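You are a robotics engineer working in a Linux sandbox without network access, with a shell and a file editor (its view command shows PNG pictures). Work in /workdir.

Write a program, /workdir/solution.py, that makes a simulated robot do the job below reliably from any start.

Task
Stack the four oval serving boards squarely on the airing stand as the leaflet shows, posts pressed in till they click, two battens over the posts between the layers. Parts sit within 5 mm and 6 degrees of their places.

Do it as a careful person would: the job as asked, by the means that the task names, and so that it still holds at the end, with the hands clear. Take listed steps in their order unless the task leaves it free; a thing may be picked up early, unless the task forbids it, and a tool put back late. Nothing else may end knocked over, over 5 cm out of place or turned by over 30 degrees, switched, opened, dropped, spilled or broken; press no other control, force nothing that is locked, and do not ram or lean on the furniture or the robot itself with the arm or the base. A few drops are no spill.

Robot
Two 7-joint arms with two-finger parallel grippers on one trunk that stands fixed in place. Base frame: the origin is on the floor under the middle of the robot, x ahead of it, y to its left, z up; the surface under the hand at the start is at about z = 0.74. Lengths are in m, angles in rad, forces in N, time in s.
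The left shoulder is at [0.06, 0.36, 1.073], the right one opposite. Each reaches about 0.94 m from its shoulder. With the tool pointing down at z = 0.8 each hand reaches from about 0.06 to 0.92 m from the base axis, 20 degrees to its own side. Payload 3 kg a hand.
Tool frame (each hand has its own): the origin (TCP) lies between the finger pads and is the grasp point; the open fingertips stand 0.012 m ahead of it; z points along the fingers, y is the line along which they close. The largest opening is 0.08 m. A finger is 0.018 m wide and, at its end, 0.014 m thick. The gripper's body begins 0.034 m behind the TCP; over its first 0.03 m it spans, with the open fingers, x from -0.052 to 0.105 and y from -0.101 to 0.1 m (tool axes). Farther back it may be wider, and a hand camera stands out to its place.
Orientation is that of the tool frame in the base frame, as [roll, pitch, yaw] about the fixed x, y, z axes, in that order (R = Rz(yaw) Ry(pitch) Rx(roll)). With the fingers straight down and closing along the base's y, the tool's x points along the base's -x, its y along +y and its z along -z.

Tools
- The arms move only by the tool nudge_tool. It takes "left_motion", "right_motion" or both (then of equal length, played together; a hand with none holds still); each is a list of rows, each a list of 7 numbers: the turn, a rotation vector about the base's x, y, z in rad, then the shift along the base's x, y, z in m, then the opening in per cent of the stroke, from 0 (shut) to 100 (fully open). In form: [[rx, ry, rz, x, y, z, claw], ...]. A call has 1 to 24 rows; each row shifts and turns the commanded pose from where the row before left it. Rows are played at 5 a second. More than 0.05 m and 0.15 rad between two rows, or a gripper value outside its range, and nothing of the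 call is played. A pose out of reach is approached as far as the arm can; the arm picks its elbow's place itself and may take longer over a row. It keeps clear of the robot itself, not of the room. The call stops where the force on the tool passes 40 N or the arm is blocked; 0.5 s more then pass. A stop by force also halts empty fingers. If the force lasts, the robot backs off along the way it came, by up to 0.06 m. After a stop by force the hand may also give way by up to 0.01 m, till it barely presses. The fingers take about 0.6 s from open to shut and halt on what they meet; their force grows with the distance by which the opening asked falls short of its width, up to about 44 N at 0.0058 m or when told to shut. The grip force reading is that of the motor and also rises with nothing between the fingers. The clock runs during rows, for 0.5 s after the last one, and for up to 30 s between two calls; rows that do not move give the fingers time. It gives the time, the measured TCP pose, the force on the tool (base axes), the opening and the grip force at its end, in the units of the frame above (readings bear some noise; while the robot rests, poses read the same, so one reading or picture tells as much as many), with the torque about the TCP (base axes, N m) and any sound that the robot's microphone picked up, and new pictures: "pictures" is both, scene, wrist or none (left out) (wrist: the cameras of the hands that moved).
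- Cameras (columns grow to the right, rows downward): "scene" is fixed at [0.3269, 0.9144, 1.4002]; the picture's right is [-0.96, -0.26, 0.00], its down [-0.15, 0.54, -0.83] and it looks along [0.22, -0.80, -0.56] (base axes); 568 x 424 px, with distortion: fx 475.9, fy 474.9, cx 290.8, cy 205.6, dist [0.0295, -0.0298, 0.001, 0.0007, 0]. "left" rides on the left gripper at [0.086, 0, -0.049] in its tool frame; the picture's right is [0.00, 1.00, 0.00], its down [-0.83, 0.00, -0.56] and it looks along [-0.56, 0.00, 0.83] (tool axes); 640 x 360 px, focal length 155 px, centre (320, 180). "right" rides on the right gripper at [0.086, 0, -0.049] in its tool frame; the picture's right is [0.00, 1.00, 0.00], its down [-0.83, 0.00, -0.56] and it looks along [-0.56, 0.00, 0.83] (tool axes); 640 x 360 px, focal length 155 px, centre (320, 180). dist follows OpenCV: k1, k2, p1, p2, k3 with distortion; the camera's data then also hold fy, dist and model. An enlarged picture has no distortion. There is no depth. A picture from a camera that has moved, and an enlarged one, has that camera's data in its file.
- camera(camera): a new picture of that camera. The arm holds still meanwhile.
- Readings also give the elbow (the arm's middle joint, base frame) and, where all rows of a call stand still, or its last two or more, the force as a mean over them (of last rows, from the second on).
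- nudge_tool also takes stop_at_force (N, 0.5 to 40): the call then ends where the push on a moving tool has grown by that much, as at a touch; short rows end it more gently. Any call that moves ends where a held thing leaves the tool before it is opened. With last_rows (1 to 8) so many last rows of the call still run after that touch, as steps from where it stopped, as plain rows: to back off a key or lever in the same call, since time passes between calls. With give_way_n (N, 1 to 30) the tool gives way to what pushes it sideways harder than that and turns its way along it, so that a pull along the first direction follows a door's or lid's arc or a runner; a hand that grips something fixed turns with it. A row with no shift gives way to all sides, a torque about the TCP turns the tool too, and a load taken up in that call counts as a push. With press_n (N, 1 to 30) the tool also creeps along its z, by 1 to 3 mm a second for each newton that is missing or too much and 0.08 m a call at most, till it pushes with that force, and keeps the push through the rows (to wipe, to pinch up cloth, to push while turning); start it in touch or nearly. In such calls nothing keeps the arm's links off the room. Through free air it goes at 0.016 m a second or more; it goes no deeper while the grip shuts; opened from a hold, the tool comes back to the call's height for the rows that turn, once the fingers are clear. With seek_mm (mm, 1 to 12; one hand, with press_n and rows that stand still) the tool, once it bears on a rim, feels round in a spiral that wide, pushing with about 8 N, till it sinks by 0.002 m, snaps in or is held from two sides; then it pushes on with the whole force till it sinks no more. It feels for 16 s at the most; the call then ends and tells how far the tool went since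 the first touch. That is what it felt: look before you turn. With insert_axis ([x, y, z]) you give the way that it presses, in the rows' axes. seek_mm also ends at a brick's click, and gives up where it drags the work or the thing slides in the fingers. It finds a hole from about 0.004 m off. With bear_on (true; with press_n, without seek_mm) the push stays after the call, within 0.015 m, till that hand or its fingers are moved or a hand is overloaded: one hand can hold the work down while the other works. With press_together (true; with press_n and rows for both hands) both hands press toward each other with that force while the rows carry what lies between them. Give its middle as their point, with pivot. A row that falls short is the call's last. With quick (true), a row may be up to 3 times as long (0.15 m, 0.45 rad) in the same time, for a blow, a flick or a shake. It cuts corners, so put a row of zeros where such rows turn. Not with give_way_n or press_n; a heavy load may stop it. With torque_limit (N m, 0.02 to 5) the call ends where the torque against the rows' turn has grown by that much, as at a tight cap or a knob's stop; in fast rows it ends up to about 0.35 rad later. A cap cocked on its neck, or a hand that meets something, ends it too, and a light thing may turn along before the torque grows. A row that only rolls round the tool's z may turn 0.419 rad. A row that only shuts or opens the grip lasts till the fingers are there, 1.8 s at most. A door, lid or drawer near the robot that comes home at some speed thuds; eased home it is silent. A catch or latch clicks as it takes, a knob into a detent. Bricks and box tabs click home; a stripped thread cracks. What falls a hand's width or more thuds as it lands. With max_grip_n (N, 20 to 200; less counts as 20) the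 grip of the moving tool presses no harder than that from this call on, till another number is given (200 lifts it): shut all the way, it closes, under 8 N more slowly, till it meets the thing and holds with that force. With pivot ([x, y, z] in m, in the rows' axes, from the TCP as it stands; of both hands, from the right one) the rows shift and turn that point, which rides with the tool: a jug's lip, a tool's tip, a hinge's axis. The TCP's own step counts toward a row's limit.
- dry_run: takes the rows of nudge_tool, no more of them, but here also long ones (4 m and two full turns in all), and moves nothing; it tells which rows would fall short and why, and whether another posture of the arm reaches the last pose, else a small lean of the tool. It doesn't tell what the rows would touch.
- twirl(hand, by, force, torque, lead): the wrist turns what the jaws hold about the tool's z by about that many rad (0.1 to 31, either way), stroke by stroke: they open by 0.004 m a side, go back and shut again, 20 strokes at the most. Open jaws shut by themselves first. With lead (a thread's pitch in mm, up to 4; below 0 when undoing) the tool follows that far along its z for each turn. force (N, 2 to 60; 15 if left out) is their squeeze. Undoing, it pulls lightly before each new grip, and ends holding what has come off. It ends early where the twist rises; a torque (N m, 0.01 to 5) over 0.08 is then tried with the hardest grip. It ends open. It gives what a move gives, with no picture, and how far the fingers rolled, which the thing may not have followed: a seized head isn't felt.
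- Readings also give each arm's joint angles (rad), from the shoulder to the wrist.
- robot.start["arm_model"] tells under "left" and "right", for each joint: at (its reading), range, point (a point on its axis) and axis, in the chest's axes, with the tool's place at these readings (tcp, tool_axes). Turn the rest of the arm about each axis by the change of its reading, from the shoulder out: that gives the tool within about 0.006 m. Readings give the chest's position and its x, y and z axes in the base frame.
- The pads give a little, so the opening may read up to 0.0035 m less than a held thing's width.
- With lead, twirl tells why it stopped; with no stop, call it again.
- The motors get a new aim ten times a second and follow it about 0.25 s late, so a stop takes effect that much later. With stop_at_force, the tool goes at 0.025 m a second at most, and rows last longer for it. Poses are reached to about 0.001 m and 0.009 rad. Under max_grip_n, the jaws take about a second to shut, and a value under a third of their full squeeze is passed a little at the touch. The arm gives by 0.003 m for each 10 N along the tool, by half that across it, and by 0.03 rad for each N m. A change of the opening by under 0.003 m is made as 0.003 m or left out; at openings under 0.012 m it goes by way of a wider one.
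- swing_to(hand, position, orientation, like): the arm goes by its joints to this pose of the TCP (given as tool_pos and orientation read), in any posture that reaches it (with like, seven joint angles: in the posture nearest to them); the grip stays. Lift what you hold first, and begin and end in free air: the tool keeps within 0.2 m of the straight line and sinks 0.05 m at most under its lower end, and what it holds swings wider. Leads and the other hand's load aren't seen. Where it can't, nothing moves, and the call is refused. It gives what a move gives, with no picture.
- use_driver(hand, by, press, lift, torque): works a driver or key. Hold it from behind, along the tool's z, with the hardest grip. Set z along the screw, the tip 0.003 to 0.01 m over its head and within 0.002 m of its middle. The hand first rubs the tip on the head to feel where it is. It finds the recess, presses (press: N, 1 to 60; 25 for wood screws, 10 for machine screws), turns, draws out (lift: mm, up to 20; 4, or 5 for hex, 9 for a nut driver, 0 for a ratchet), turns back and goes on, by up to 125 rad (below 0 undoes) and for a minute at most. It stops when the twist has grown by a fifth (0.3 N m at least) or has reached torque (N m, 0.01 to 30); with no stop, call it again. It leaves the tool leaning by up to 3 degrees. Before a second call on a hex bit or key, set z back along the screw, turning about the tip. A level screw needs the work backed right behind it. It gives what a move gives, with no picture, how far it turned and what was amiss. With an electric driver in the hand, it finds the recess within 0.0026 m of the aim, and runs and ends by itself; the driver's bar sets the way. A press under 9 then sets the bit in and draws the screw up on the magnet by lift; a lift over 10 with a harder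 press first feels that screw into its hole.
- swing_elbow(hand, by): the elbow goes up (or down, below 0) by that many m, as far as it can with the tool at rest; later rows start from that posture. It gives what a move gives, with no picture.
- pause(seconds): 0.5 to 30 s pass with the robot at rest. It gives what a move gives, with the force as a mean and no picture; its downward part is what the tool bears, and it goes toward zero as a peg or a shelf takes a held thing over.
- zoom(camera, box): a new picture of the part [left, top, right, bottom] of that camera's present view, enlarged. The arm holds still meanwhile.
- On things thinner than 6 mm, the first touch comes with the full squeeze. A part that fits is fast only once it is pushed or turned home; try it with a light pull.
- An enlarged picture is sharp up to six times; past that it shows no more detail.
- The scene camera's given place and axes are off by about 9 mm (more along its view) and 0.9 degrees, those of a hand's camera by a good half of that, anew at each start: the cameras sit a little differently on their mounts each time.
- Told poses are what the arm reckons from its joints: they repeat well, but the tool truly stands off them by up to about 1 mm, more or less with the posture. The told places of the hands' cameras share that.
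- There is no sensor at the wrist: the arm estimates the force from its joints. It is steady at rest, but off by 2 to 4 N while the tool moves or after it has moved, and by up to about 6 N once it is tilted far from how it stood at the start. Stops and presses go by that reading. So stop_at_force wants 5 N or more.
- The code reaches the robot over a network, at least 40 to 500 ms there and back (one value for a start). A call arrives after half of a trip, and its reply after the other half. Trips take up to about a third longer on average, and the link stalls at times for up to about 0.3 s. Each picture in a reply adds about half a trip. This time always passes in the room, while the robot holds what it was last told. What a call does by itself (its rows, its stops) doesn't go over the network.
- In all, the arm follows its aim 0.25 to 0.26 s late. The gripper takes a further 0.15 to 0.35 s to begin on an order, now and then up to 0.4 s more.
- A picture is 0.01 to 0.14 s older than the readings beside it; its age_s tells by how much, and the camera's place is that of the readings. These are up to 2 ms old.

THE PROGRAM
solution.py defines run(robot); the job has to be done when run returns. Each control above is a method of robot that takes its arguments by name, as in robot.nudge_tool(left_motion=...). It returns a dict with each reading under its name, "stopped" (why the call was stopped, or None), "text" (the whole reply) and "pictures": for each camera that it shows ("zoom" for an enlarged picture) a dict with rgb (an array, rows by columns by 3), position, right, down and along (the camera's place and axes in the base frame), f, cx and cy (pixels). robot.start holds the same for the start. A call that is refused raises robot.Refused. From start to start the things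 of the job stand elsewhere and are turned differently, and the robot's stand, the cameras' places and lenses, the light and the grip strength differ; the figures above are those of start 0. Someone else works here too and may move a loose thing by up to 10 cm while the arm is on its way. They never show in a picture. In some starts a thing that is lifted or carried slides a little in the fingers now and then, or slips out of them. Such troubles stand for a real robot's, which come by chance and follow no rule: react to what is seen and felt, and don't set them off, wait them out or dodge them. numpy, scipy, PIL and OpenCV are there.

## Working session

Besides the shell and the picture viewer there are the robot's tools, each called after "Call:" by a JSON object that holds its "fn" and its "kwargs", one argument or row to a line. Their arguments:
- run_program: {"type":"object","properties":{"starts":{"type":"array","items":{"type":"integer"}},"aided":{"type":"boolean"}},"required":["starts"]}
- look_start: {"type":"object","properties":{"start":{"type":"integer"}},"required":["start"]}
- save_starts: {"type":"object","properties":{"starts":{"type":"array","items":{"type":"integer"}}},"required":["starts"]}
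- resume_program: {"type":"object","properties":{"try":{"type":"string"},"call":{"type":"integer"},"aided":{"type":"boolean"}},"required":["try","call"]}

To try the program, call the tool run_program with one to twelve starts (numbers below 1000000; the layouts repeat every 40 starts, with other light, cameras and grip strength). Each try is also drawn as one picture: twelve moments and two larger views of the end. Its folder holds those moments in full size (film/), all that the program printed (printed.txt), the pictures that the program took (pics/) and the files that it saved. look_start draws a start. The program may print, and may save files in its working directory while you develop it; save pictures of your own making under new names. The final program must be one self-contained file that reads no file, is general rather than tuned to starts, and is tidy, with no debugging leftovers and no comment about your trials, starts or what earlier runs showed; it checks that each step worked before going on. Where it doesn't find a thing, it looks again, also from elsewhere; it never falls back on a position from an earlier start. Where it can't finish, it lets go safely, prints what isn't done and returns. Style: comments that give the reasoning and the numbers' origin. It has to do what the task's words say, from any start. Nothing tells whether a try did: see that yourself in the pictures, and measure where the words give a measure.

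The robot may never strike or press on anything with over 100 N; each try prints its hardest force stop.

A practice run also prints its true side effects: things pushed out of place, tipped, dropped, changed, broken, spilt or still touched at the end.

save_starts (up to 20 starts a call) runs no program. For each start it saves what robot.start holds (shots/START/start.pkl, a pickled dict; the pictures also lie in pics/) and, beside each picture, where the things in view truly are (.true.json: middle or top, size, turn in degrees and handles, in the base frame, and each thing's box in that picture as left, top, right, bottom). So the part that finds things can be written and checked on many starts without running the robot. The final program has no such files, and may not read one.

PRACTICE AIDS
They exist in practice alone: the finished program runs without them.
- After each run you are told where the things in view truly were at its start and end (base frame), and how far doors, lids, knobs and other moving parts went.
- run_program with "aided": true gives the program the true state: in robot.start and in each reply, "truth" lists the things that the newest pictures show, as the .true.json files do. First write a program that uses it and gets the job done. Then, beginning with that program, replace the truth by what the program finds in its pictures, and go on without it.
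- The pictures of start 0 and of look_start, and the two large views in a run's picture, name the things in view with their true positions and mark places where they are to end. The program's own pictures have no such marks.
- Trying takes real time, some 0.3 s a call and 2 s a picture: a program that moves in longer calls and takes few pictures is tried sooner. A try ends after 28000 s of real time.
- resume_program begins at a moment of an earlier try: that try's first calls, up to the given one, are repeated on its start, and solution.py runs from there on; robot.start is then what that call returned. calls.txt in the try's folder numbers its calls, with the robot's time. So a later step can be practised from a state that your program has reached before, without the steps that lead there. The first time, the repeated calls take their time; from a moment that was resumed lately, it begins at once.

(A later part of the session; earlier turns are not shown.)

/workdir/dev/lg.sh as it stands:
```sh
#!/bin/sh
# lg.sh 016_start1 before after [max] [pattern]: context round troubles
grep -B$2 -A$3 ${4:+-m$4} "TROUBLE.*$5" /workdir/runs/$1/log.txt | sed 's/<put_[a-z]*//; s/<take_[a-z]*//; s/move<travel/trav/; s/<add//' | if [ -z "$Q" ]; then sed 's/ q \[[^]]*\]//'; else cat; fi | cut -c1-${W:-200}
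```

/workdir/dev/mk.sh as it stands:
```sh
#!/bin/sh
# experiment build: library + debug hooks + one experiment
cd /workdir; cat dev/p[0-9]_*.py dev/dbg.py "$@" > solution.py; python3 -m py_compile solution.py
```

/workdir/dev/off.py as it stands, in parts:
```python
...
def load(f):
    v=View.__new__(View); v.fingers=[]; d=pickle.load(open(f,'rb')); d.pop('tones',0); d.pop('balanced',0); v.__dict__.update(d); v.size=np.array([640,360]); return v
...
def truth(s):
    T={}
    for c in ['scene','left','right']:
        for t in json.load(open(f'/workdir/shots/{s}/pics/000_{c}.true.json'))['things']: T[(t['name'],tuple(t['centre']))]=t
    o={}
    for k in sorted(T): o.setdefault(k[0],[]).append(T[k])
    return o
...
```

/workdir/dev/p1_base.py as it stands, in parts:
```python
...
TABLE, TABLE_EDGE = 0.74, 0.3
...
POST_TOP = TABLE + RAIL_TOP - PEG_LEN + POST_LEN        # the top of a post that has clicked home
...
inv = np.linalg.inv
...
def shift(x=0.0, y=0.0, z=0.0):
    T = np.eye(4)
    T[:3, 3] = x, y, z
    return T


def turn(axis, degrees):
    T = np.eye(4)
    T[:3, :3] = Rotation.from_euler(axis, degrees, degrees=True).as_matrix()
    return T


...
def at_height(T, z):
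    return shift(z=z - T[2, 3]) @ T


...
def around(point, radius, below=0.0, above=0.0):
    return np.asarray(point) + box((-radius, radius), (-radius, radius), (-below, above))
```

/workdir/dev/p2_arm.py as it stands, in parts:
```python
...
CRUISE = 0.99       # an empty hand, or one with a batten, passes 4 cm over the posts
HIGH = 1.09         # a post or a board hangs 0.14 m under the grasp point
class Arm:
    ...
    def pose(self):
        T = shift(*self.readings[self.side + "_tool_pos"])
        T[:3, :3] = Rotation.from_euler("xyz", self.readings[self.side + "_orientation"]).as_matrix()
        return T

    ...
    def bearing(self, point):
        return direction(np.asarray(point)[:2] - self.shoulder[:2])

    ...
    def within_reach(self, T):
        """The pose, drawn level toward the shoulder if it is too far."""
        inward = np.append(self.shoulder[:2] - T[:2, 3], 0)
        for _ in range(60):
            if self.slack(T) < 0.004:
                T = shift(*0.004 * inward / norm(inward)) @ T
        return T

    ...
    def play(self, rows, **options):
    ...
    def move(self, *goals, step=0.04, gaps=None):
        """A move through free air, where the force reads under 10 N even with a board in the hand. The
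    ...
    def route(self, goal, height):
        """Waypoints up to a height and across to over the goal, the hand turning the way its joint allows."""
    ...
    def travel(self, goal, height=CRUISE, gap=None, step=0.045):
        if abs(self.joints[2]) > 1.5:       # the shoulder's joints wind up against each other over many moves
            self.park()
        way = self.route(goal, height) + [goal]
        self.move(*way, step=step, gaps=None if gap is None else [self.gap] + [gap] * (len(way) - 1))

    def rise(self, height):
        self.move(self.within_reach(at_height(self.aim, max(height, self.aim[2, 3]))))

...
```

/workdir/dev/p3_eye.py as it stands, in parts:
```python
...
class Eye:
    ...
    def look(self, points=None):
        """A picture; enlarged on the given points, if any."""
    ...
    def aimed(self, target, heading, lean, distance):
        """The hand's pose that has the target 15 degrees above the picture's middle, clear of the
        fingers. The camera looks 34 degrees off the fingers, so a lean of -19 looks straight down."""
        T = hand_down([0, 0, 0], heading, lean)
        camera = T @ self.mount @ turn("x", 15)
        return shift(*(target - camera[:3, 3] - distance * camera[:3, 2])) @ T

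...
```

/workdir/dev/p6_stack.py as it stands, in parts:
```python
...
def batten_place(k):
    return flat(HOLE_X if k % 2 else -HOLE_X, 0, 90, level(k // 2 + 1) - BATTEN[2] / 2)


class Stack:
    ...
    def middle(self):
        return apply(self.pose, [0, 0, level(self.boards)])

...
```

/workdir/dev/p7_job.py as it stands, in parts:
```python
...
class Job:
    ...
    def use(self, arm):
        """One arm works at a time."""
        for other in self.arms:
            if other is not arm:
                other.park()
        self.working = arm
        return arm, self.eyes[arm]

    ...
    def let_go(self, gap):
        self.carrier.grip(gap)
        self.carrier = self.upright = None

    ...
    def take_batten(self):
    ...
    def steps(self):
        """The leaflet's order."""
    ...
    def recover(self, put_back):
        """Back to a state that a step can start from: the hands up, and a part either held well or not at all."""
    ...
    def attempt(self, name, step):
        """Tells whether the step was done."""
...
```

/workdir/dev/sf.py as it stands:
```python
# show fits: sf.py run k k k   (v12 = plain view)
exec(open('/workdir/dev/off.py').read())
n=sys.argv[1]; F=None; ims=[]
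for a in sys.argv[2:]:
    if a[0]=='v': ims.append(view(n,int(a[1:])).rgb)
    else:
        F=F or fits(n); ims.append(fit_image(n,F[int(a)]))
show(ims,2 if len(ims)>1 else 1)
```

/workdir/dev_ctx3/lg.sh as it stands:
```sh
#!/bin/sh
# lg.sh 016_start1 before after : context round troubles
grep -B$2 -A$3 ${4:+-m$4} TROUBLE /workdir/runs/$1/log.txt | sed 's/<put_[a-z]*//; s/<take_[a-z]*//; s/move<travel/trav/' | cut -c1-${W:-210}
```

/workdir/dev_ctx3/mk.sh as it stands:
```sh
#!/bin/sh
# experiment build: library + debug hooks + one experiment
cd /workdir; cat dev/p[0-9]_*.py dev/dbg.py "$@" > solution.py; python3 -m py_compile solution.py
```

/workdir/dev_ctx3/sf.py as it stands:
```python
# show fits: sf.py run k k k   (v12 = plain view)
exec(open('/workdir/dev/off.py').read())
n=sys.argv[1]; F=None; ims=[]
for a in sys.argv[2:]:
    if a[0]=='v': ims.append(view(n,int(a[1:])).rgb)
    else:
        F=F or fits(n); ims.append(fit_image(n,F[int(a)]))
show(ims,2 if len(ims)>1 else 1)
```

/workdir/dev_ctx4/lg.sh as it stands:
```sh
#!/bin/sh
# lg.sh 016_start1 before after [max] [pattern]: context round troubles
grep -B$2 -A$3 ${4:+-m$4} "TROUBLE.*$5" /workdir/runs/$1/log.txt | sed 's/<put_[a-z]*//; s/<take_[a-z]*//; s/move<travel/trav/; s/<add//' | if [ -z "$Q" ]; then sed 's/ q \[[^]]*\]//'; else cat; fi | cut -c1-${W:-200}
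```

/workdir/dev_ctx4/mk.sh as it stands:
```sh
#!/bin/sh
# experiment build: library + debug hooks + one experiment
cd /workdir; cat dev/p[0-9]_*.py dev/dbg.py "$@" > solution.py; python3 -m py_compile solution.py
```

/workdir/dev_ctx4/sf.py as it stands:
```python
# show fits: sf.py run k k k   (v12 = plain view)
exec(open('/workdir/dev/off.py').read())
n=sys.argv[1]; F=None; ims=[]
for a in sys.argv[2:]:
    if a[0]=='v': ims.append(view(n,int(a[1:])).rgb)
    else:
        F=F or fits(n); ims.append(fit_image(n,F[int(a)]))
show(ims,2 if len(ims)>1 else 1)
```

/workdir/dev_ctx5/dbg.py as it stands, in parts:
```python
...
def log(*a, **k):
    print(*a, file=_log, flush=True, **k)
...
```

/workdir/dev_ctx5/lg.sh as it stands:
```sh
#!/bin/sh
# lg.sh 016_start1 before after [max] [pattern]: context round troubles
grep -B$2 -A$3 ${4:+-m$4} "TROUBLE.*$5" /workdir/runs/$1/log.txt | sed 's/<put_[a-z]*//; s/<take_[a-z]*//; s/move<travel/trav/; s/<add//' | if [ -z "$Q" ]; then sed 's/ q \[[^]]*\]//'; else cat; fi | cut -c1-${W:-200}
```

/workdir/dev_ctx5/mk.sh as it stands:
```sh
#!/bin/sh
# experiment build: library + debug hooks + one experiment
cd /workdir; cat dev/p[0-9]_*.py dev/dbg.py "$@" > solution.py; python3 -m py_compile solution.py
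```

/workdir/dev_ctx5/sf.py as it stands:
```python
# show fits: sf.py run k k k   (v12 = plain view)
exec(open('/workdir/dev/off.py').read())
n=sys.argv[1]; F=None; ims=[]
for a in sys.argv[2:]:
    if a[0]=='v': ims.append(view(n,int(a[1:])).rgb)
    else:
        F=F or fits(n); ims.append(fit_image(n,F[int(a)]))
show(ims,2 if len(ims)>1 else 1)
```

```bash
cd /workdir && cat > /tmp/t1.py <<'E'
exec(open('/workdir/dev/off.py').read())
import collections
names=collections.Counter()
for s in range(40):
    T=truth(s)
    for n in T: names[n]+=len(T[n])
print(names)
for s in list(range(0,40,3))+[1,28]:
    T=truth(s)
    st=[t for n in T for t in T[n] if 'stand' in n][0]
    b=np.array([t['centre'] for n in T for t in T[n] if 'batten' in n])
    o=[(n[:6],np.round(t['centre'][:2],2).tolist()) for n in T for t in T[n] if not any(k in n for k in('batten','stand','post','board','rack'))]
    print(s,np.round(st['centre'][:2],2),st['yaw'],'b x',b[:,0].min().round(2),b[:,0].max().round(2),'y',b[:,1].min().round(2),b[:,1].max().round(2),o)
print([t for n in T for t in T[n] if 'batten' in n][0])
E
python3 /tmp/t1.py; grep -h "held thing left" runs/0{1[5-9],2[0126]}_*/log.txt | cut -c1-110
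```

```text
Counter({'spacer batten': 240, 'corner post': 160, 'oval serving board': 160, 'airing stand': 40, 'glass tube': 35, 'board holder': 2, 'tea leaf basket': 2, 'post holder': 1})
0 [0.62 0.04] -89.0 b x 0.47 0.8 y -0.25 -0.18 [('glass ', [0.6, -0.46])]
3 [0.6  0.09] -85.0 b x 0.39 0.79 y -0.24 -0.15 [('glass ', [0.6, -0.4])]
6 [0.61 0.17] -85.0 b x 0.44 0.8 y -0.2 -0.12 []
9 [0.61 0.13] -93.0 b x 0.46 0.79 y -0.2 -0.1 [('glass ', [0.6, -0.4])]
12 [0.59 0.1 ] -111.0 b x 0.39 0.78 y -0.2 -0.15 [('glass ', [0.6, -0.4])]
15 [0.58 0.1 ] -65.0 b x 0.51 0.79 y -0.27 -0.16 [('glass ', [0.6, -0.46])]
18 [0.64 0.09] -67.0 b x 0.45 0.85 y -0.24 -0.12 [('glass ', [0.64, -0.4])]
21 [0.57 0.11] -87.0 b x 0.5 0.8 y -0.21 -0.14 [('glass ', [0.6, -0.4])]
24 [0.59 0.15] 72.0 b x 0.5 0.8 y -0.22 -0.14 [('glass ', [0.6, -0.4])]
27 [0.64 0.15] -88.0 b x 0.5 0.84 y -0.19 -0.11 [('glass ', [0.64, -0.4])]
30 [0.59 0.06] -93.0 b x 0.42 0.8 y -0.24 -0.18 [('glass ', [0.6, -0.46])]
33 [0.66 0.2 ] -100.0 b x 0.52 0.85 y -0.1 -0.06 [('glass ', [0.64, -0.3])]
36 [0.58 0.07] -102.0 b x 0.45 0.79 y -0.27 -0.18 [('glass ', [0.6, -0.46])]
39 [0.58 0.27] -90.0 b x 0.44 0.79 y -0.07 -0.04 [('glass ', [0.6, -0.3])]
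1 [0.62 0.03] -13.0 b x 0.48 0.84 y -0.29 -0.22 [('glass ', [0.64, -0.5])]
28 [0.63 0.15] -162.0 b x 0.44 0.84 y -0.17 -0.08 [('glass ', [0.64, -0.36])]
{'name': 'spacer batten', 'centre': [0.435, -0.085, 0.75], 'size': [0.026, 0.208, 0.02], 'yaw': 169.0, 'tilt': 0, 'foot_top_z': [0.74, 0.76]}
563.0 r 24 move<travel<put_batten p [0.6619, -0.1928, 0.9896] F [0.4, -0.9, -3.2] op 0.0 q [-0.1, 0.3, 0.3, 1.
121.0 l 7 move<travel<look_for_posts p [0.7103, 0.1573, 1.031] F [1.5, 0.4, -1.2] op 0.0 q [-0.1, 0.3, 0.4, 1.
50.7 l 12 move<travel<put_post p [0.8375, 0.2031, 1.0495] F [0.3, -0.2, -0.7] op 0.0 q [0.6, 0.8, -0.5, 1.2, 0
131.8 l 7 move<travel<put_post p [0.7731, 0.013, 0.9793] F [-1.3, 0.0, -0.5] op 0.0 q [0.8, 0.8, -0.6, 1.3, 0.
421.5 r 8 move<lift_batten<take_batten p [0.53, -0.1648, 0.8024] F [1.9, 0.4, -2.4] op 0.0 q [-0.0, 0.5, 0.5, 
695.6 r 17 move<travel<put_batten p [0.7303, -0.1438, 0.9919] F [-1.4, 0.4, 3.1] op 0.0 q [0.0, 0.7, 0.5, 1.4,
314.8 l 8 move<lift_batten<take_batten p [0.4696, -0.112, 0.8256] F [-1.9, -0.9, -0.3] op 0.0 q [0.5, 0.8, 0.5
568.0 r 8 move<lift_batten<take_batten p [0.6388, -0.2524, 0.8057] F [-1.3, 0.6, -0.6] op 0.0 q [-0.1, 0.6, 0.
552.3 r 8 move<lift_batten<take_batten p [0.6854, -0.2241, 0.8207] F [2.6, -0.7, -2.1] op 0.0 q [-0.1, 0.7, 0.
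585.2 r 17 move<travel<put_batten p [0.6698, -0.2025, 0.9918] F [2.0, -1.6, 0.9] op 0.0 q [-0.1, 0.5, 0.6, 1.7
686.2 r 8 move<lift_batten<take_batten p [0.6751, -0.1683, 0.8247] F [0.7, 1.3, -3.0] op 0.0 q [-0.0, 0.8, 0.5
378.4 r 21 move<travel<put_batten p [0.5712, -0.0857, 0.9911] F [-1.3, 0.6, -0.1] op 0.0 q [-0.0, 0.4, 0.7, 1.
587.5 l 14 move<travel<put_batten p [0.5614, 0.1017, 1.0014] F [2.0, 0.2, 0.1] op 0.0 q [0.2, 0.3, 0.4, 1.8, -
```

```bash
cd /workdir && python3 dev/sf.py 26.31 v90 v91 v92 v93
```

```text
(no output)
```

View /tmp/a.png

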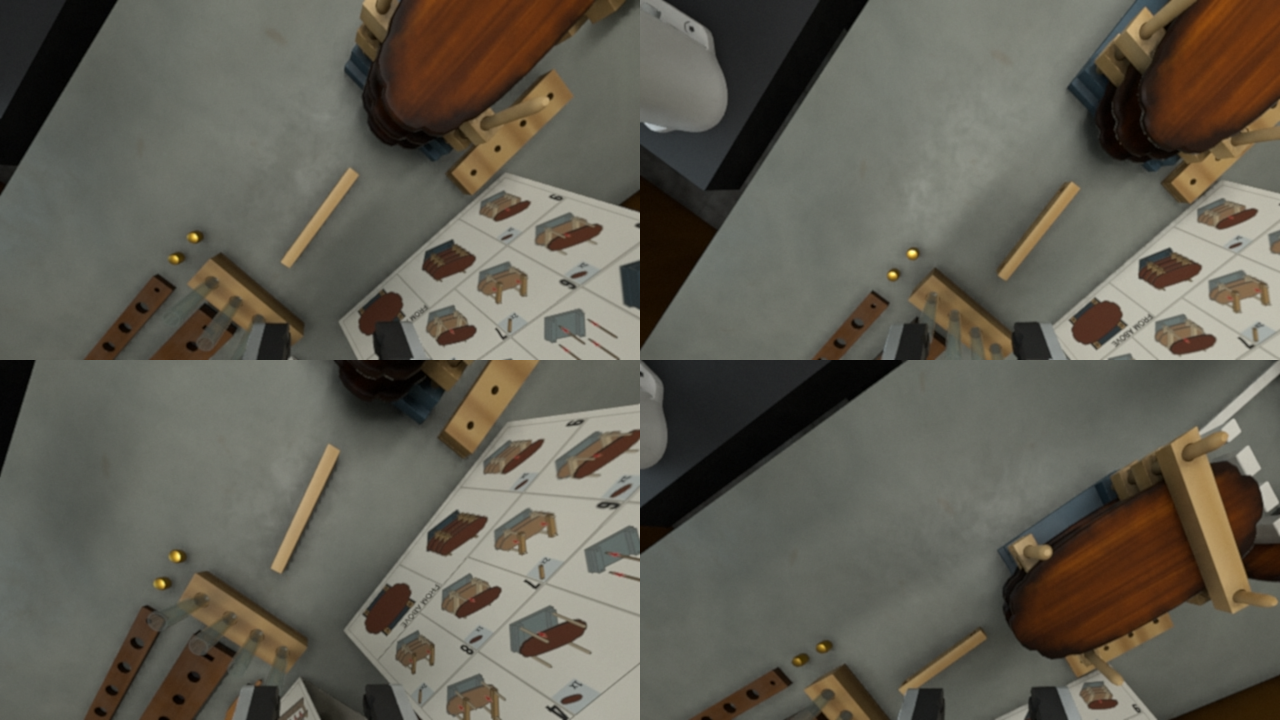

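```bash
cd /workdir && cp -r dev dev_ctx6 && cat > dev/e24.py <<'E'
# drops battens on purpose and records surveys with truth
def run(robot):
    job=Job(robot)
    rng=np.random.default_rng(int(abs(job.left.readings['right_tool_pos'][0])*1e4))
    stop=['batten 1','batten 2','batten 3','batten 1'][rng.integers(4)]
    for name,step in job.steps():
        if name==stop: break
        if not job.attempt(name,step): return
    scenes=[]
    def survey(target):
        arm,eye=job.use(job.right); vs=[]; seen={}
        for by in (90,10,-70,-150):
            arm.travel(arm.within_reach(eye.aimed(target,arm.bearing(target)+arm.sign*by,5,.36)),gap=.08)
            vs.append(eye.look(around(target,.2,.03,.1)).number)
            for t in robot.camera(camera='right')['truth']:
                if t['name']=='spacer batten': seen[tuple(t['centre'])]=t
        scenes.append(dict(views=vs,target=target,battens=list(seen.values()),stack=(job.stack.pose,job.stack.posts,job.stack.boards,job.stack.battens)))
        _pk.dump(scenes,open('scenes.pkl','wb'))
    for k in range(7):
        try:
            job.take_batten(); arm=job.carrier
            mode=rng.random()
            held=arm.aim@job.held
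            if mode<.3:
                arm.move(shift(z=.03)@held@turn('x',rng.uniform(25,50)*rng.choice([-1,1]))@turn('y',rng.uniform(-10,10))@inv(job.held))
            elif mode<.5:
                arm.rise(CRUISE)
                arm.move((arm.aim@job.held)@turn('x',rng.uniform(-30,30))@turn('y',rng.uniform(-15,15))@inv(job.held))
            else:
                place=job.stack.pose@batten_place(job.stack.battens)@turn('z',job.flip)
                goal=at_height(place,POST_TOP+.07)@inv(job.held)
                goal=arm.within_reach(shift(*.5*(job.stack.middle()-goal[:3,3])[:2])@goal)
                way=arm.route(goal,CRUISE)+[goal]
                rows=arm.rows(way,.045); n=len(arm.rows(way[:1],.045))
                cut=rng.integers(n+1,len(rows)+1)
                for i in range(0,cut,24): arm.play(rows[i:min(cut,i+24)])
                arm.aim=arm.pose
            target=np.r_[arm.pose[:2,3],TABLE+.03]
            log('DROP',mode); job.let_go(.05); arm.rise(HIGH)
            survey(target)
        except Trouble as e:
            print(e); job.recover(True)
    job.attempt("clearing the hands", lambda: job.recover(put_back=True))
E
sh dev/mk.sh dev/e24.py
```

```text
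(no output)
```

Call:
{"fn": "run_program", "kwargs": {
  "starts": [0,3,9,12,18,24,28,33],
  "aided": true
}}

```text
start 0: the program ran to its end; ended at 632 s after 351 calls; force stops 0; side effects: bs batten4 was dropped, not set down; bs batten1 was dropped, not set down; bs batten3 was dropped, not set down; bs batten2 was dropped, not set down; picture: runs/027_start0/film.png
truly, at the start (base frame, m): airing stand middle [0.617, 0.043, 0.761], turned -89.0 degrees; oval serving board middle [0.496, 0.423, 0.832], turned -101.0 degrees; spacer batten middle [0.468, -0.18, 0.75], turned -179.0 degrees; spacer batten middle [0.538, -0.227, 0.75], turned -169.0 degrees; oval serving board middle [0.553, 0.411, 0.832], turned -101.0 degrees; spacer batten middle [0.613, -0.253, 0.75], turned -178.0 degrees; spacer batten middle [0.688, -0.23, 0.75], turned 180.0 degrees; oval serving board middle [0.61, 0.4, 0.832], turned -101.0 degrees; spacer batten middle [0.747, -0.203, 0.75], turned -180.0 degrees; spacer batten middle [0.796, -0.204, 0.75], turned 179.0 degrees; oval serving board middle [0.667, 0.388, 0.832], turned -101.0 degrees; corner post middle [0.77, 0.142, 0.826], turned 93.0 degrees; corner post middle [0.773, 0.092, 0.826], turned 93.0 degrees; corner post middle [0.775, 0.042, 0.826], turned 93.0 degrees; corner post middle [0.778, -0.008, 0.826], turned 93.0 degrees; glass tube middle [0.595, -0.455, 0.818], turned 90.0 degrees
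truly, at the end (base frame, m): airing stand middle [0.617, 0.043, 0.761], turned -89.0 degrees; oval serving board middle [0.617, 0.043, 0.791], turned 90.0 degrees; spacer batten middle [0.616, 0.129, 0.81], turned -89.0 degrees; spacer batten middle [0.619, -0.067, 0.813], turned -138.0 degrees; oval serving board middle [0.553, 0.411, 0.832], turned -101.0 degrees; spacer batten middle [0.735, 0.012, 0.753], turned 48.0 degrees; spacer batten middle [0.665, 0.001, 0.81], turned 72.0 degrees; oval serving board middle [0.61, 0.4, 0.832], turned -101.0 degrees; spacer batten middle [0.691, -0.093, 0.8], turned 155.0 degrees; spacer batten middle [0.741, -0.206, 0.75], turned 178.0 degrees; oval serving board middle [0.667, 0.388, 0.832], turned -101.0 degrees; corner post middle [0.529, 0.127, 0.847], turned 79.0 degrees; corner post middle [0.532, -0.043, 0.847], turned 65.0 degrees; corner post middle [0.702, 0.13, 0.847], turned 104.0 degrees; corner post middle [0.705, -0.04, 0.847], turned 92.0 degrees; glass tube middle [0.595, -0.455, 0.818], turned 90.0 degrees
the hand met something on the way down
the hand met something on the way down
the hand met something on the way down

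start 3: the program ran to its end; ended at 564 s after 281 calls; force stops 0; side effects: none; picture: runs/027_start3/film.png
truly, at the start (base frame, m): airing stand middle [0.599, 0.087, 0.761], turned -85.0 degrees; oval serving board middle [0.682, 0.503, 0.832], turned -87.0 degrees; spacer batten middle [0.394, -0.149, 0.75], turned -157.0 degrees; spacer batten middle [0.561, -0.163, 0.75], turned -178.0 degrees; oval serving board middle [0.74, 0.506, 0.832], turned -87.0 degrees; spacer batten middle [0.619, -0.19, 0.75], turned 176.0 degrees; spacer batten middle [0.675, -0.219, 0.75], turned -180.0 degrees; oval serving board middle [0.798, 0.509, 0.832], turned -87.0 degrees; spacer batten middle [0.734, -0.236, 0.75], turned -4.0 degrees; spacer batten middle [0.79, -0.196, 0.75], turned 178.0 degrees; oval serving board middle [0.856, 0.511, 0.832], turned -87.0 degrees; corner post middle [0.778, 0.225, 0.826], turned 86.0 degrees; corner post middle [0.774, 0.175, 0.826], turned 86.0 degrees; corner post middle [0.771, 0.125, 0.826], turned 86.0 degrees; corner post middle [0.768, 0.075, 0.826], turned 86.0 degrees; glass tube middle [0.595, -0.405, 0.818], turned 90.0 degrees
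truly, at the end (base frame, m): airing stand middle [0.599, 0.087, 0.761], turned -85.0 degrees; oval serving board middle [0.597, 0.087, 0.791], turned 93.0 degrees; spacer batten middle [0.397, -0.129, 0.75], turned -156.0 degrees; spacer batten middle [0.581, -0.166, 0.753], turned 4.0 degrees; oval serving board middle [0.741, 0.506, 0.832], turned -87.0 degrees; spacer batten middle [0.62, -0.19, 0.75], turned 176.0 degrees; spacer batten middle [0.675, -0.219, 0.75], turned -180.0 degrees; oval serving board middle [0.799, 0.509, 0.832], turned -87.0 degrees; spacer batten middle [0.734, -0.236, 0.75], turned -4.0 degrees; spacer batten middle [0.79, -0.196, 0.75], turned 178.0 degrees; oval serving board middle [0.857, 0.511, 0.832], turned -87.0 degrees; corner post middle [0.505, 0.164, 0.847], turned 81.0 degrees; corner post middle [0.521, -0.005, 0.847], turned 67.0 degrees; corner post middle [0.677, 0.18, 0.847], turned 89.0 degrees; corner post middle [0.693, 0.011, 0.847], turned 75.0 degrees; glass tube middle [0.595, -0.405, 0.818], turned 90.0 degrees
the hand met something on the way down
the hand met something on the way down
the hand met something on the way down
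the hand met something on the way down
the hand met something on the way down

start 9: the program ran to its end; ended at 663 s after 393 calls; force stops 0; side effects: bs batten1 was dropped, not set down; bs batten2 was dropped, not set down; bs batten4 was dropped, not set down; picture: runs/027_start9/film.png
truly, at the start (base frame, m): airing stand middle [0.607, 0.133, 0.761], turned -93.0 degrees; oval serving board middle [0.465, 0.459, 0.832], turned -86.0 degrees; spacer batten middle [0.457, -0.098, 0.75], turned 175.0 degrees; spacer batten middle [0.531, -0.167, 0.75], turned 170.0 degrees; oval serving board middle [0.523, 0.463, 0.832], turned -86.0 degrees; spacer batten middle [0.625, -0.201, 0.75], turned 179.0 degrees; spacer batten middle [0.692, -0.105, 0.75], turned -178.0 degrees; oval serving board middle [0.581, 0.467, 0.832], turned -86.0 degrees; spacer batten middle [0.747, -0.179, 0.75], turned -180.0 degrees; spacer batten middle [0.793, -0.115, 0.75], turned 2.0 degrees; oval serving board middle [0.638, 0.47, 0.832], turned -86.0 degrees; corner post middle [0.766, 0.231, 0.826], turned 95.0 degrees; corner post middle [0.771, 0.181, 0.826], turned 95.0 degrees; corner post middle [0.775, 0.132, 0.826], turned 95.0 degrees; corner post middle [0.779, 0.082, 0.826], turned 95.0 degrees; glass tube middle [0.595, -0.405, 0.818], turned 90.0 degrees
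truly, at the end (base frame, m): airing stand middle [0.606, 0.133, 0.761], turned -93.0 degrees; oval serving board middle [0.607, 0.132, 0.791], turned 87.0 degrees; spacer batten middle [0.458, -0.09, 0.753], turned -70.0 degrees; spacer batten middle [0.475, -0.109, 0.753], turned 143.0 degrees; oval serving board middle [0.523, 0.463, 0.832], turned -86.0 degrees; spacer batten middle [0.602, 0.024, 0.81], turned -134.0 degrees; spacer batten middle [0.692, -0.105, 0.75], turned -178.0 degrees; oval serving board middle [0.581, 0.467, 0.832], turned -86.0 degrees; spacer batten middle [0.596, 0.151, 0.81], turned -100.0 degrees; spacer batten middle [0.793, -0.115, 0.75], turned 2.0 degrees; oval serving board middle [0.639, 0.47, 0.832], turned -86.0 degrees; corner post middle [0.524, 0.223, 0.847], turned 88.0 degrees; corner post middle [0.515, 0.053, 0.847], turned 73.0 degrees; corner post middle [0.697, 0.214, 0.847], turned 94.0 degrees; corner post middle [0.688, 0.044, 0.847], turned 80.0 degrees; glass tube middle [0.595, -0.405, 0.818], turned 90.0 degrees
the grip missed

start 12: the program ran to its end; ended at 702 s after 360 calls; force stops 0; side effects: none; picture: runs/027_start12/film.png
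truly, at the start (base frame, m): airing stand middle [0.593, 0.101, 0.761], turned -111.0 degrees; oval serving board middle [0.644, 0.496, 0.832], turned -91.0 degrees; spacer batten middle [0.393, -0.154, 0.75], turned 165.0 degrees; spacer batten middle [0.532, -0.201, 0.75], turned -174.0 degrees; oval serving board middle [0.702, 0.495, 0.832], turned -91.0 degrees; spacer batten middle [0.622, -0.19, 0.75], turned 173.0 degrees; spacer batten middle [0.693, -0.173, 0.75], turned -180.0 degrees; oval serving board middle [0.76, 0.494, 0.832], turned -91.0 degrees; spacer batten middle [0.739, -0.17, 0.75], turned -180.0 degrees; spacer batten middle [0.783, -0.158, 0.75], turned 180.0 degrees; oval serving board middle [0.818, 0.493, 0.832], turned -91.0 degrees; corner post middle [0.777, 0.19, 0.826], turned 90.0 degrees; corner post middle [0.776, 0.14, 0.826], turned 90.0 degrees; corner post middle [0.776, 0.09, 0.826], turned 90.0 degrees; corner post middle [0.776, 0.04, 0.826], turned 90.0 degrees; glass tube middle [0.595, -0.405, 0.818], turned 90.0 degrees
truly, at the end (base frame, m): airing stand middle [0.593, 0.1, 0.761], turned -111.0 degrees; oval serving board middle [0.592, 0.1, 0.791], turned 70.0 degrees; spacer batten middle [0.452, -0.155, 0.753], turned 178.0 degrees; spacer batten middle [0.52, -0.207, 0.753], turned 176.0 degrees; oval serving board middle [0.702, 0.495, 0.832], turned -91.0 degrees; spacer batten middle [0.612, -0.207, 0.75], turned -179.0 degrees; spacer batten middle [0.693, -0.173, 0.75], turned -180.0 degrees; oval serving board middle [0.76, 0.494, 0.832], turned -91.0 degrees; spacer batten middle [0.739, -0.17, 0.75], turned -180.0 degrees; spacer batten middle [0.783, -0.158, 0.75], turned 180.0 degrees; oval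 serving board middle [0.818, 0.493, 0.832], turned -91.0 degrees; corner post middle [0.542, 0.21, 0.847], turned 88.0 degrees; corner post middle [0.482, 0.051, 0.847], turned 68.0 degrees; corner post middle [0.704, 0.15, 0.847], turned 87.0 degrees; corner post middle [0.644, -0.01, 0.847], turned 88.0 degrees; glass tube middle [0.595, -0.405, 0.818], turned 90.0 degrees
the right arm was stopped on its way

start 18: the program ran to its end; ended at 758 s after 392 calls; force stops 0; side effects: bs batten3 was dropped, not set down; bs batten4 was dropped, not set down; bs batten1 was dropped, not set down; bs batten5 was dropped, not set down; bs batten0 was dropped, not set down; bs batten2 was dropped, not set down; picture: runs/027_start18/film.png
truly, at the start (base frame, m): airing stand middle [0.64, 0.093, 0.761], turned -67.0 degrees; oval serving board middle [0.579, 0.46, 0.832], turned -95.0 degrees; spacer batten middle [0.454, -0.116, 0.75], turned 176.0 degrees; spacer batten middle [0.553, -0.205, 0.75], turned -153.0 degrees; oval serving board middle [0.637, 0.455, 0.832], turned -95.0 degrees; spacer batten middle [0.659, -0.18, 0.75], turned 1.0 degrees; spacer batten middle [0.711, -0.173, 0.75], turned 179.0 degrees; oval serving board middle [0.694, 0.449, 0.832], turned -95.0 degrees; spacer batten middle [0.792, -0.203, 0.75], turned -172.0 degrees; spacer batten middle [0.851, -0.244, 0.75], turned 179.0 degrees; oval serving board middle [0.752, 0.444, 0.832], turned -95.0 degrees; corner post middle [0.837, 0.2, 0.826], turned 91.0 degrees; corner post middle [0.838, 0.15, 0.826], turned 91.0 degrees; corner post middle [0.838, 0.1, 0.826], turned 91.0 degrees; corner post middle [0.839, 0.05, 0.826], turned 91.0 degrees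; glass tube middle [0.645, -0.405, 0.818], turned 90.0 degrees
truly, at the end (base frame, m): airing stand middle [0.64, 0.093, 0.761], turned -67.0 degrees; oval serving board middle [0.64, 0.092, 0.791], turned 114.0 degrees; spacer batten middle [0.483, -0.104, 0.753], turned 152.0 degrees; spacer batten middle [0.573, -0.198, 0.753], turned 57.0 degrees; oval serving board middle [0.637, 0.455, 0.832], turned -95.0 degrees; spacer batten middle [0.682, 0.038, 0.81], turned 144.0 degrees; spacer batten middle [0.497, 0.07, 0.785], turned -45.0 degrees; oval serving board middle [0.695, 0.449, 0.832], turned -95.0 degrees; spacer batten middle [0.62, 0.082, 0.838], turned -36.0 degrees; spacer batten middle [0.756, -0.165, 0.75], turned -160.0 degrees; oval serving board middle [0.753, 0.444, 0.832], turned -95.0 degrees; corner post middle [0.527, 0.137, 0.847], turned 79.0 degrees; corner post middle [0.594, -0.019, 0.847], turned 70.0 degrees; corner post middle [0.686, 0.205, 0.847], turned 91.0 degrees; corner post middle [0.753, 0.049, 0.847], turned 81.0 degrees; glass tube middle [0.645, -0.405, 0.818], turned 90.0 degrees

start 24: the program ran to its end; ended at 946 s after 512 calls; force stops 0; side effects: bs batten3 was dropped, not set down; bs batten2 was dropped, not set down; bs batten4 was dropped, not set down; picture: runs/027_start24/film.png
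truly, at the start (base frame, m): airing stand middle [0.592, 0.147, 0.761], turned 72.0 degrees; oval serving board middle [0.439, 0.447, 0.832], turned -63.0 degrees; spacer batten middle [0.501, -0.184, 0.75], turned 175.0 degrees; spacer batten middle [0.563, -0.152, 0.75], turned -179.0 degrees; oval serving board middle [0.491, 0.473, 0.832], turned -63.0 degrees; spacer batten middle [0.622, -0.195, 0.75], turned 171.0 degrees; spacer batten middle [0.685, -0.154, 0.75], turned 179.0 degrees; oval serving board middle [0.542, 0.5, 0.832], turned -63.0 degrees; spacer batten middle [0.739, -0.221, 0.75], turned 176.0 degrees; spacer batten middle [0.796, -0.14, 0.75], turned -180.0 degrees; oval serving board middle [0.594, 0.527, 0.832], turned -63.0 degrees; corner post middle [0.781, 0.208, 0.826], turned 87.0 degrees; corner post middle [0.778, 0.158, 0.826], turned 87.0 degrees; corner post middle [0.775, 0.108, 0.826], turned 87.0 degrees; corner post middle [0.772, 0.058, 0.826], turned 87.0 degrees; glass tube middle [0.595, -0.405, 0.818], turned 90.0 degrees
truly, at the end (base frame, m): airing stand middle [0.592, 0.147, 0.761], turned 72.0 degrees; oval serving board middle [0.591, 0.147, 0.791], turned 70.0 degrees; spacer batten middle [0.617, 0.227, 0.81], turned 72.0 degrees; spacer batten middle [0.566, 0.066, 0.81], turned 72.0 degrees; oval serving board middle [0.593, 0.146, 0.829], turned 70.0 degrees; spacer batten middle [0.58, 0.141, 0.848], turned 84.0 degrees; spacer batten middle [0.596, 0.098, 0.851], turned -104.0 degrees; oval serving board middle [0.544, 0.501, 0.832], turned -62.0 degrees; spacer batten middle [0.436, -0.093, 0.75], turned -157.0 degrees; spacer batten middle [0.796, -0.14, 0.75], turned -180.0 degrees; oval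 serving board middle [0.596, 0.528, 0.832], turned -62.0 degrees; corner post middle [0.536, 0.254, 0.847], turned 92.0 degrees; corner post middle [0.483, 0.093, 0.847], turned 73.0 degrees; corner post middle [0.7, 0.201, 0.847], turned 91.0 degrees; corner post middle [0.648, 0.039, 0.847], turned 89.0 degrees; board holder middle [0.518, 0.487, 0.777], turned -62.0 degrees
the left arm was stopped on its way

start 28: the program ran to its end; ended at 822 s after 431 calls; force stops 0; side effects: bs batten4 was dropped, not set down; bs batten3 was dropped, not set down; bs batten2 was dropped, not set down; picture: runs/027_start28/film.png
truly, at the start (base frame, m): airing stand middle [0.631, 0.148, 0.761], turned -162.0 degrees; oval serving board middle [0.564, 0.587, 0.832], turned -108.0 degrees; spacer batten middle [0.435, -0.085, 0.75], turned 169.0 degrees; spacer batten middle [0.595, -0.139, 0.75], turned 173.0 degrees; oval serving board middle [0.619, 0.568, 0.832], turned -108.0 degrees; spacer batten middle [0.677, -0.109, 0.75], turned -179.0 degrees; spacer batten middle [0.732, -0.12, 0.75], turned 180.0 degrees; oval serving board middle [0.674, 0.55, 0.832], turned -108.0 degrees; spacer batten middle [0.796, -0.17, 0.75], turned 178.0 degrees; spacer batten middle [0.844, -0.102, 0.75], turned -178.0 degrees; oval serving board middle [0.729, 0.531, 0.832], turned -108.0 degrees; corner post middle [0.856, 0.363, 0.826], turned 83.0 degrees; corner post middle [0.85, 0.313, 0.826], turned 83.0 degrees; corner post middle [0.844, 0.263, 0.826], turned 83.0 degrees; corner post middle [0.838, 0.214, 0.826], turned 83.0 degrees; glass tube middle [0.645, -0.355, 0.818], turned 90.0 degrees
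truly, at the end (base frame, m): airing stand middle [0.631, 0.148, 0.761], turned -162.0 degrees; oval serving board middle [0.63, 0.147, 0.791], turned -162.0 degrees; spacer batten middle [0.55, 0.12, 0.81], turned -162.0 degrees; spacer batten middle [0.712, 0.175, 0.81], turned -162.0 degrees; oval serving board middle [0.631, 0.147, 0.829], turned -162.0 degrees; spacer batten middle [0.584, 0.156, 0.848], turned -162.0 degrees; spacer batten middle [0.699, -0.137, 0.753], turned -177.0 degrees; oval serving board middle [0.677, 0.549, 0.832], turned -109.0 degrees; spacer batten middle [0.724, -0.06, 0.75], turned -175.0 degrees; spacer batten middle [0.844, -0.102, 0.75], turned -178.0 degrees; oval serving board middle [0.732, 0.531, 0.832], turned -109.0 degrees; corner post middle [0.578, 0.039, 0.847], turned 68.0 degrees; corner post middle [0.739, 0.092, 0.847], turned 78.0 degrees; corner post middle [0.523, 0.203, 0.847], turned 80.0 degrees; corner post middle [0.684, 0.257, 0.847], turned 91.0 degrees; brass knob middle [0.564, -0.385, 0.752], turned 90.0 degrees
board 1: the left arm was stopped on its way
board 2: the left arm was stopped on its way
the right arm was stopped on its way
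the hand met something on the way down
the hand met something on the way down

start 33: the program ran to its end; ended at 700 s after 411 calls; force stops 0; side effects: bs batten3 was dropped, not set down; bs batten1 was dropped, not set down; bs batten2 was dropped, not set down; picture: runs/027_start33/film.png
truly, at the start (base frame, m): airing stand middle [0.659, 0.2, 0.761], turned -100.0 degrees; oval serving board middle [0.592, 0.552, 0.832], turned -79.0 degrees; spacer batten middle [0.52, -0.097, 0.75], turned -178.0 degrees; spacer batten middle [0.577, -0.068, 0.75], turned 179.0 degrees; oval serving board middle [0.649, 0.563, 0.832], turned -79.0 degrees; spacer batten middle [0.639, -0.071, 0.75], turned 174.0 degrees; spacer batten middle [0.726, -0.058, 0.75], turned 172.0 degrees; oval serving board middle [0.705, 0.575, 0.832], turned -79.0 degrees; spacer batten middle [0.791, -0.065, 0.75], turned 179.0 degrees; spacer batten middle [0.846, -0.07, 0.75], turned -180.0 degrees; oval serving board middle [0.762, 0.586, 0.832], turned -79.0 degrees; corner post middle [0.831, 0.254, 0.826], turned 90.0 degrees; corner post middle [0.832, 0.204, 0.826], turned 90.0 degrees; corner post middle [0.832, 0.154, 0.826], turned 90.0 degrees; corner post middle [0.832, 0.104, 0.826], turned 90.0 degrees; glass tube middle [0.645, -0.305, 0.818], turned 90.0 degrees
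truly, at the end (base frame, m): airing stand middle [0.658, 0.2, 0.761], turned -99.0 degrees; oval serving board middle [0.658, 0.201, 0.791], turned 79.0 degrees; spacer batten middle [0.674, 0.284, 0.81], turned 80.0 degrees; spacer batten middle [0.672, 0.157, 0.81], turned -99.0 degrees; oval serving board middle [0.649, 0.563, 0.832], turned -79.0 degrees; spacer batten middle [0.419, -0.07, 0.753], turned 168.0 degrees; spacer batten middle [0.732, 0.002, 0.75], turned 146.0 degrees; oval serving board middle [0.706, 0.575, 0.832], turned -79.0 degrees; spacer batten middle [0.791, -0.065, 0.75], turned 179.0 degrees; spacer batten middle [0.846, -0.07, 0.75], turned -180.0 degrees; oval serving board middle [0.762, 0.586, 0.832], turned -79.0 degrees; corner post middle [0.587, 0.298, 0.847], turned 98.0 degrees; corner post middle [0.559, 0.13, 0.847], turned 80.0 degrees; corner post middle [0.758, 0.27, 0.847], turned 98.0 degrees; corner post middle [0.73, 0.102, 0.847], turned 84.0 degrees; tube rail middle [0.579, -0.57, 0.747], turned -89.0 degrees
a batten cannot be taken
a batten cannot be taken
```

```bash
cd /workdir && Q=1 W=260 sh dev/lg.sh 027_start28 5 5 2; grep -h "held thing left" runs/027_*/log.txt | cut -c1-110; python3 - <<'E'
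import pickle,glob
for f in sorted(glob.glob('/workdir/runs/027_*/scenes.pkl')):
    S=pickle.load(open(f,'rb'))
    print(f.split('/')[-2],len(S))
    last=set()
    for s in S:
        new=[t for t in s['battens'] if tuple(t['centre']) not in last and (t['tilt'] or abs(t['centre'][2]-.75)>.001)]
        last={tuple(t['centre']) for t in s['battens']}
        print('  ',s['views'][0],s['target'][:2].round(2),[(t['centre'],t['yaw'],t['tilt']) for t in new])
E
```

```text
250.2 l 24 feel 7 p [0.6749, 0.1106, 0.927] F [-1.0, -0.5, -4.0] op 0.018 q [1.1, 1.2, -0.8, 1.2, -0.3, 1.6, -2.5] 
255.6 l 24 feel 7 p [0.6744, 0.1101, 0.8342] F [-0.3, -1.6, -0.4] op 0.018 q [1.0, 1.3, -0.7, 1.0, -0.3, 1.6, -2.4] 
258.5 l 6 put_board p [0.6745, 0.1106, 0.8337] F [-0.3, -1.0, -1.4] op 0.0801 q [1.0, 1.3, -0.7, 1.0, -0.3, 1.6, -2.4] 
261.3 l 11 feel 10 p [0.6726, 0.0703, 0.8345] F [-1.4, -0.9, 2.8] op 0.0798 q [1.0, 1.4, -0.7, 0.8, -0.3, 1.8, -2.4] 
262.5 l 4 move p [0.6698, 0.0548, 0.8407] F [-0.2, -0.9, 0.9] op 0.0798 q [0.9, 1.6, -0.7, 0.5, -0.2, 1.9, -2.5] ['left hand out of reach, approached as far as the arm can: row 3 (row 3: the arm is stretched; short by 0.008 m and 0.0 rad)']
TROUBLE the left arm was stopped on its way move
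269.2 l 15 feel<recover 15 p [0.6705, 0.0554, 0.991] F [0.6, 0.7, 0.2] op 0.0798 q [1.1, 1.2, -0.8, 0.8, -0.4, 1.9, -2.6] 
270.4 l 3 move<rise<park p [0.6665, 0.0561, 1.092] F [0.6, -0.7, 0.1] op 0.0798 q [1.1, 1.1, -0.8, 0.8, -0.4, 2.0, -2.7] 
274.6 l SWING park<recover p [0.3802, 0.4801, 1.1196] miss 0.5 op 0.0798 q [-0.3, -0.7, -0.0, 2.6, -0.0, 1.2, -0.3] 
STEP squaring board 1
277.7 l 12 trav<go_over p [0.6719, 0.1956, 1.0159] F [-1.8, 0.7, -0.6] op 0.0798 q [-0.1, 0.4, 0.3, 1.6, 0.2, 1.3, 1.0] 
--
482.5 l 14 feel 7 p [0.674, 0.1083, 0.8732] F [0.8, -2.6, -0.1] op 0.018 q [1.1, 1.2, -0.8, 1.1, -0.3, 1.6, -2.4] 
485.4 l 6 put_board p [0.6745, 0.1079, 0.8724] F [0.1, -1.7, -3.1] op 0.0801 q [1.1, 1.3, -0.8, 1.1, -0.3, 1.6, -2.4] 
488.2 l 11 feel 10 p [0.6711, 0.0685, 0.8715] F [0.6, -0.1, -0.8] op 0.0798 q [1.0, 1.3, -0.7, 0.9, -0.3, 1.7, -2.5] 
489.8 l 4 move p [0.6679, 0.0377, 0.8874] F [0.1, -0.3, -0.6] op 0.0798 q [1.0, 1.5, -0.8, 0.5, -0.2, 2.0, -2.5] 
491.5 l 6 move p [0.6677, 0.0391, 1.0723] F [0.1, 0.8, -0.4] op 0.0798 q [1.0, 1.3, -0.9, 0.4, -0.3, 2.1, -2.8] ['left hand out of reach, approached as far as the arm can: row 5 (row 5: the arm is stretched; short by 0.011 m and 0.0 rad)']
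TROUBLE the left arm was stopped on its way move
492.4 l 1 move<rise<park p [0.6573, 0.0444, 1.0904] F [-0.1, -1.4, -1.2] op 0.0798 q [1.1, 1.1, -0.9, 0.8, -0.4, 2.0, -2.7] 
496.4 l SWING park<recover p [0.3802, 0.4802, 1.12] miss 0.3 op 0.0798 q [-0.3, -0.7, -0.0, 2.6, -0.0, 1.2, -0.3] 
STEP squaring board 2
499.5 l 12 trav<go_over p [0.673, 0.1968, 1.0537] F [-1.1, -0.5, -0.6] op 0.0798 q [-0.1, 0.4, 0.3, 1.6, 0.2, 1.3, 1.0] 
   LOOK 57 left see_top_board<square_board zoom 1.4
634.7 r 8 move<lift_batten<take_batten p [0.6015, -0.2458, 0.8115] F [-1.1, 0.3, -1.2] op 0.0 q [0.4, 0.5, -0.
609.0 r 7 move<<module><_run_code p [0.7254, -0.1632, 0.8416] F [0.1, -0.3, -0.1] op 0.0 q [0.1, 0.7, 0.3, 1.7
027_start0 4
   52 [ 0.58 -0.05] [([0.616, 0.128, 0.81], -89.0, 0), ([0.63, -0.057, 0.813], -109.0, 90)]
   59 [0.6 0. ] [([0.677, 0.01, 0.81], 55.0, 0)]
   66 [0.6 0. ] [([0.616, 0.129, 0.81], -89.0, 0), ([0.735, 0.011, 0.753], 60.0, 90), ([0.665, 0.0, 0.81], 72.0, 0)]
   73 [ 0.62 -0.03] [([0.627, -0.06, 0.813], -30.0, 90), ([0.735, 0.012, 0.753], 48.0, 90), ([0.707, -0.091, 0.797], 160.0, 80)]
027_start12 6
   48 [ 0.42 -0.09] []
   55 [ 0.41 -0.18] []
   62 [ 0.45 -0.19] [([0.452, -0.155, 0.753], 178.0, 90)]
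   69 [ 0.53 -0.24] [([0.52, -0.207, 0.753], 176.0, 90)]
   76 [ 0.62 -0.24] []
   85 [ 0.6  -0.25] []
027_start18 7
   49 [ 0.46 -0.07] [([0.484, -0.105, 0.753], 3.0, 90)]
   56 [ 0.57 -0.25] [([0.483, -0.104, 0.753], 152.0, 90), ([0.573, -0.198, 0.753], 46.0, 90)]
   63 [0.65 0.  ] [([0.675, 0.041, 0.81], 149.0, 0)]
   70 [ 0.7  -0.21] [([0.739, -0.172, 0.75], 12.0, 180)]
   77 [0.65 0.11] [([0.683, 0.038, 0.81], 144.0, 0), ([0.501, 0.078, 0.786], -47.0, 158)]
   84 [0.67 0.08] [([0.682, 0.038, 0.81], 144.0, 0), ([0.497, 0.07, 0.785], -45.0, 159), ([0.62, 0.082, 0.838], -36.0, 90)]
   93 [ 0.77 -0.21] []
027_start24 6
   66 [0.63 0.14] [([0.617, 0.227, 0.81], 72.0, 0), ([0.566, 0.066, 0.81], 72.0, 0), ([0.58, 0.143, 0.848], 84.0, 0)]
   73 [0.64 0.12] [([0.58, 0.141, 0.848], 84.0, 0), ([0.596, 0.097, 0.851], -102.0, 90)]
   83 [ 0.5  -0.14] []
   90 [0.59 0.1 ] [([0.596, 0.098, 0.851], -104.0, 90), ([0.463, -0.08, 0.75], 35.0, 180)]
   97 [ 0.49 -0.12] [([0.462, -0.077, 0.75], 34.0, 180)]
   104 [ 0.49 -0.11] []
027_start28 4
   63 [0.6  0.11] [([0.55, 0.12, 0.81], -162.0, 0), ([0.712, 0.175, 0.81], -162.0, 0), ([0.584, 0.156, 0.848], -162.0, 0)]
   73 [ 0.72 -0.18] []
   80 [ 0.71 -0.18] [([0.7, -0.137, 0.753], 2.0, 90)]
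   87 [ 0.73 -0.11] []
027_start3 2
   45 [ 0.46 -0.01] []
   52 [ 0.55 -0.13] [([0.58, -0.166, 0.753], 12.0, 90)]
027_start33 5
   57 [0.63 0.16] [([0.674, 0.284, 0.81], 80.0, 0), ([0.672, 0.157, 0.81], -99.0, 0)]
   64 [0.64 0.05] []
   74 [ 0.52 -0.05] [([0.445, -0.08, 0.75], 165.0, 180)]
   81 [ 0.46 -0.04] [([0.419, -0.07, 0.753], 168.0, 90)]
   88 [ 0.7  -0.03] []
027_start9 6
   55 [ 0.45 -0.05] []
   62 [ 0.48 -0.05] [([0.459, -0.091, 0.753], -123.0, 90)]
   69 [ 0.58 -0.02] [([0.458, -0.09, 0.753], -70.0, 90), ([0.475, -0.109, 0.753], 143.0, 90)]
   76 [ 0.61 -0.25] []
   85 [ 0.63 -0.01] [([0.603, 0.024, 0.81], -133.0, 0)]
   92 [0.64 0.14] [([0.602, 0.024, 0.81], -134.0, 0), ([0.596, 0.151, 0.81], -100.0, 0)]
```

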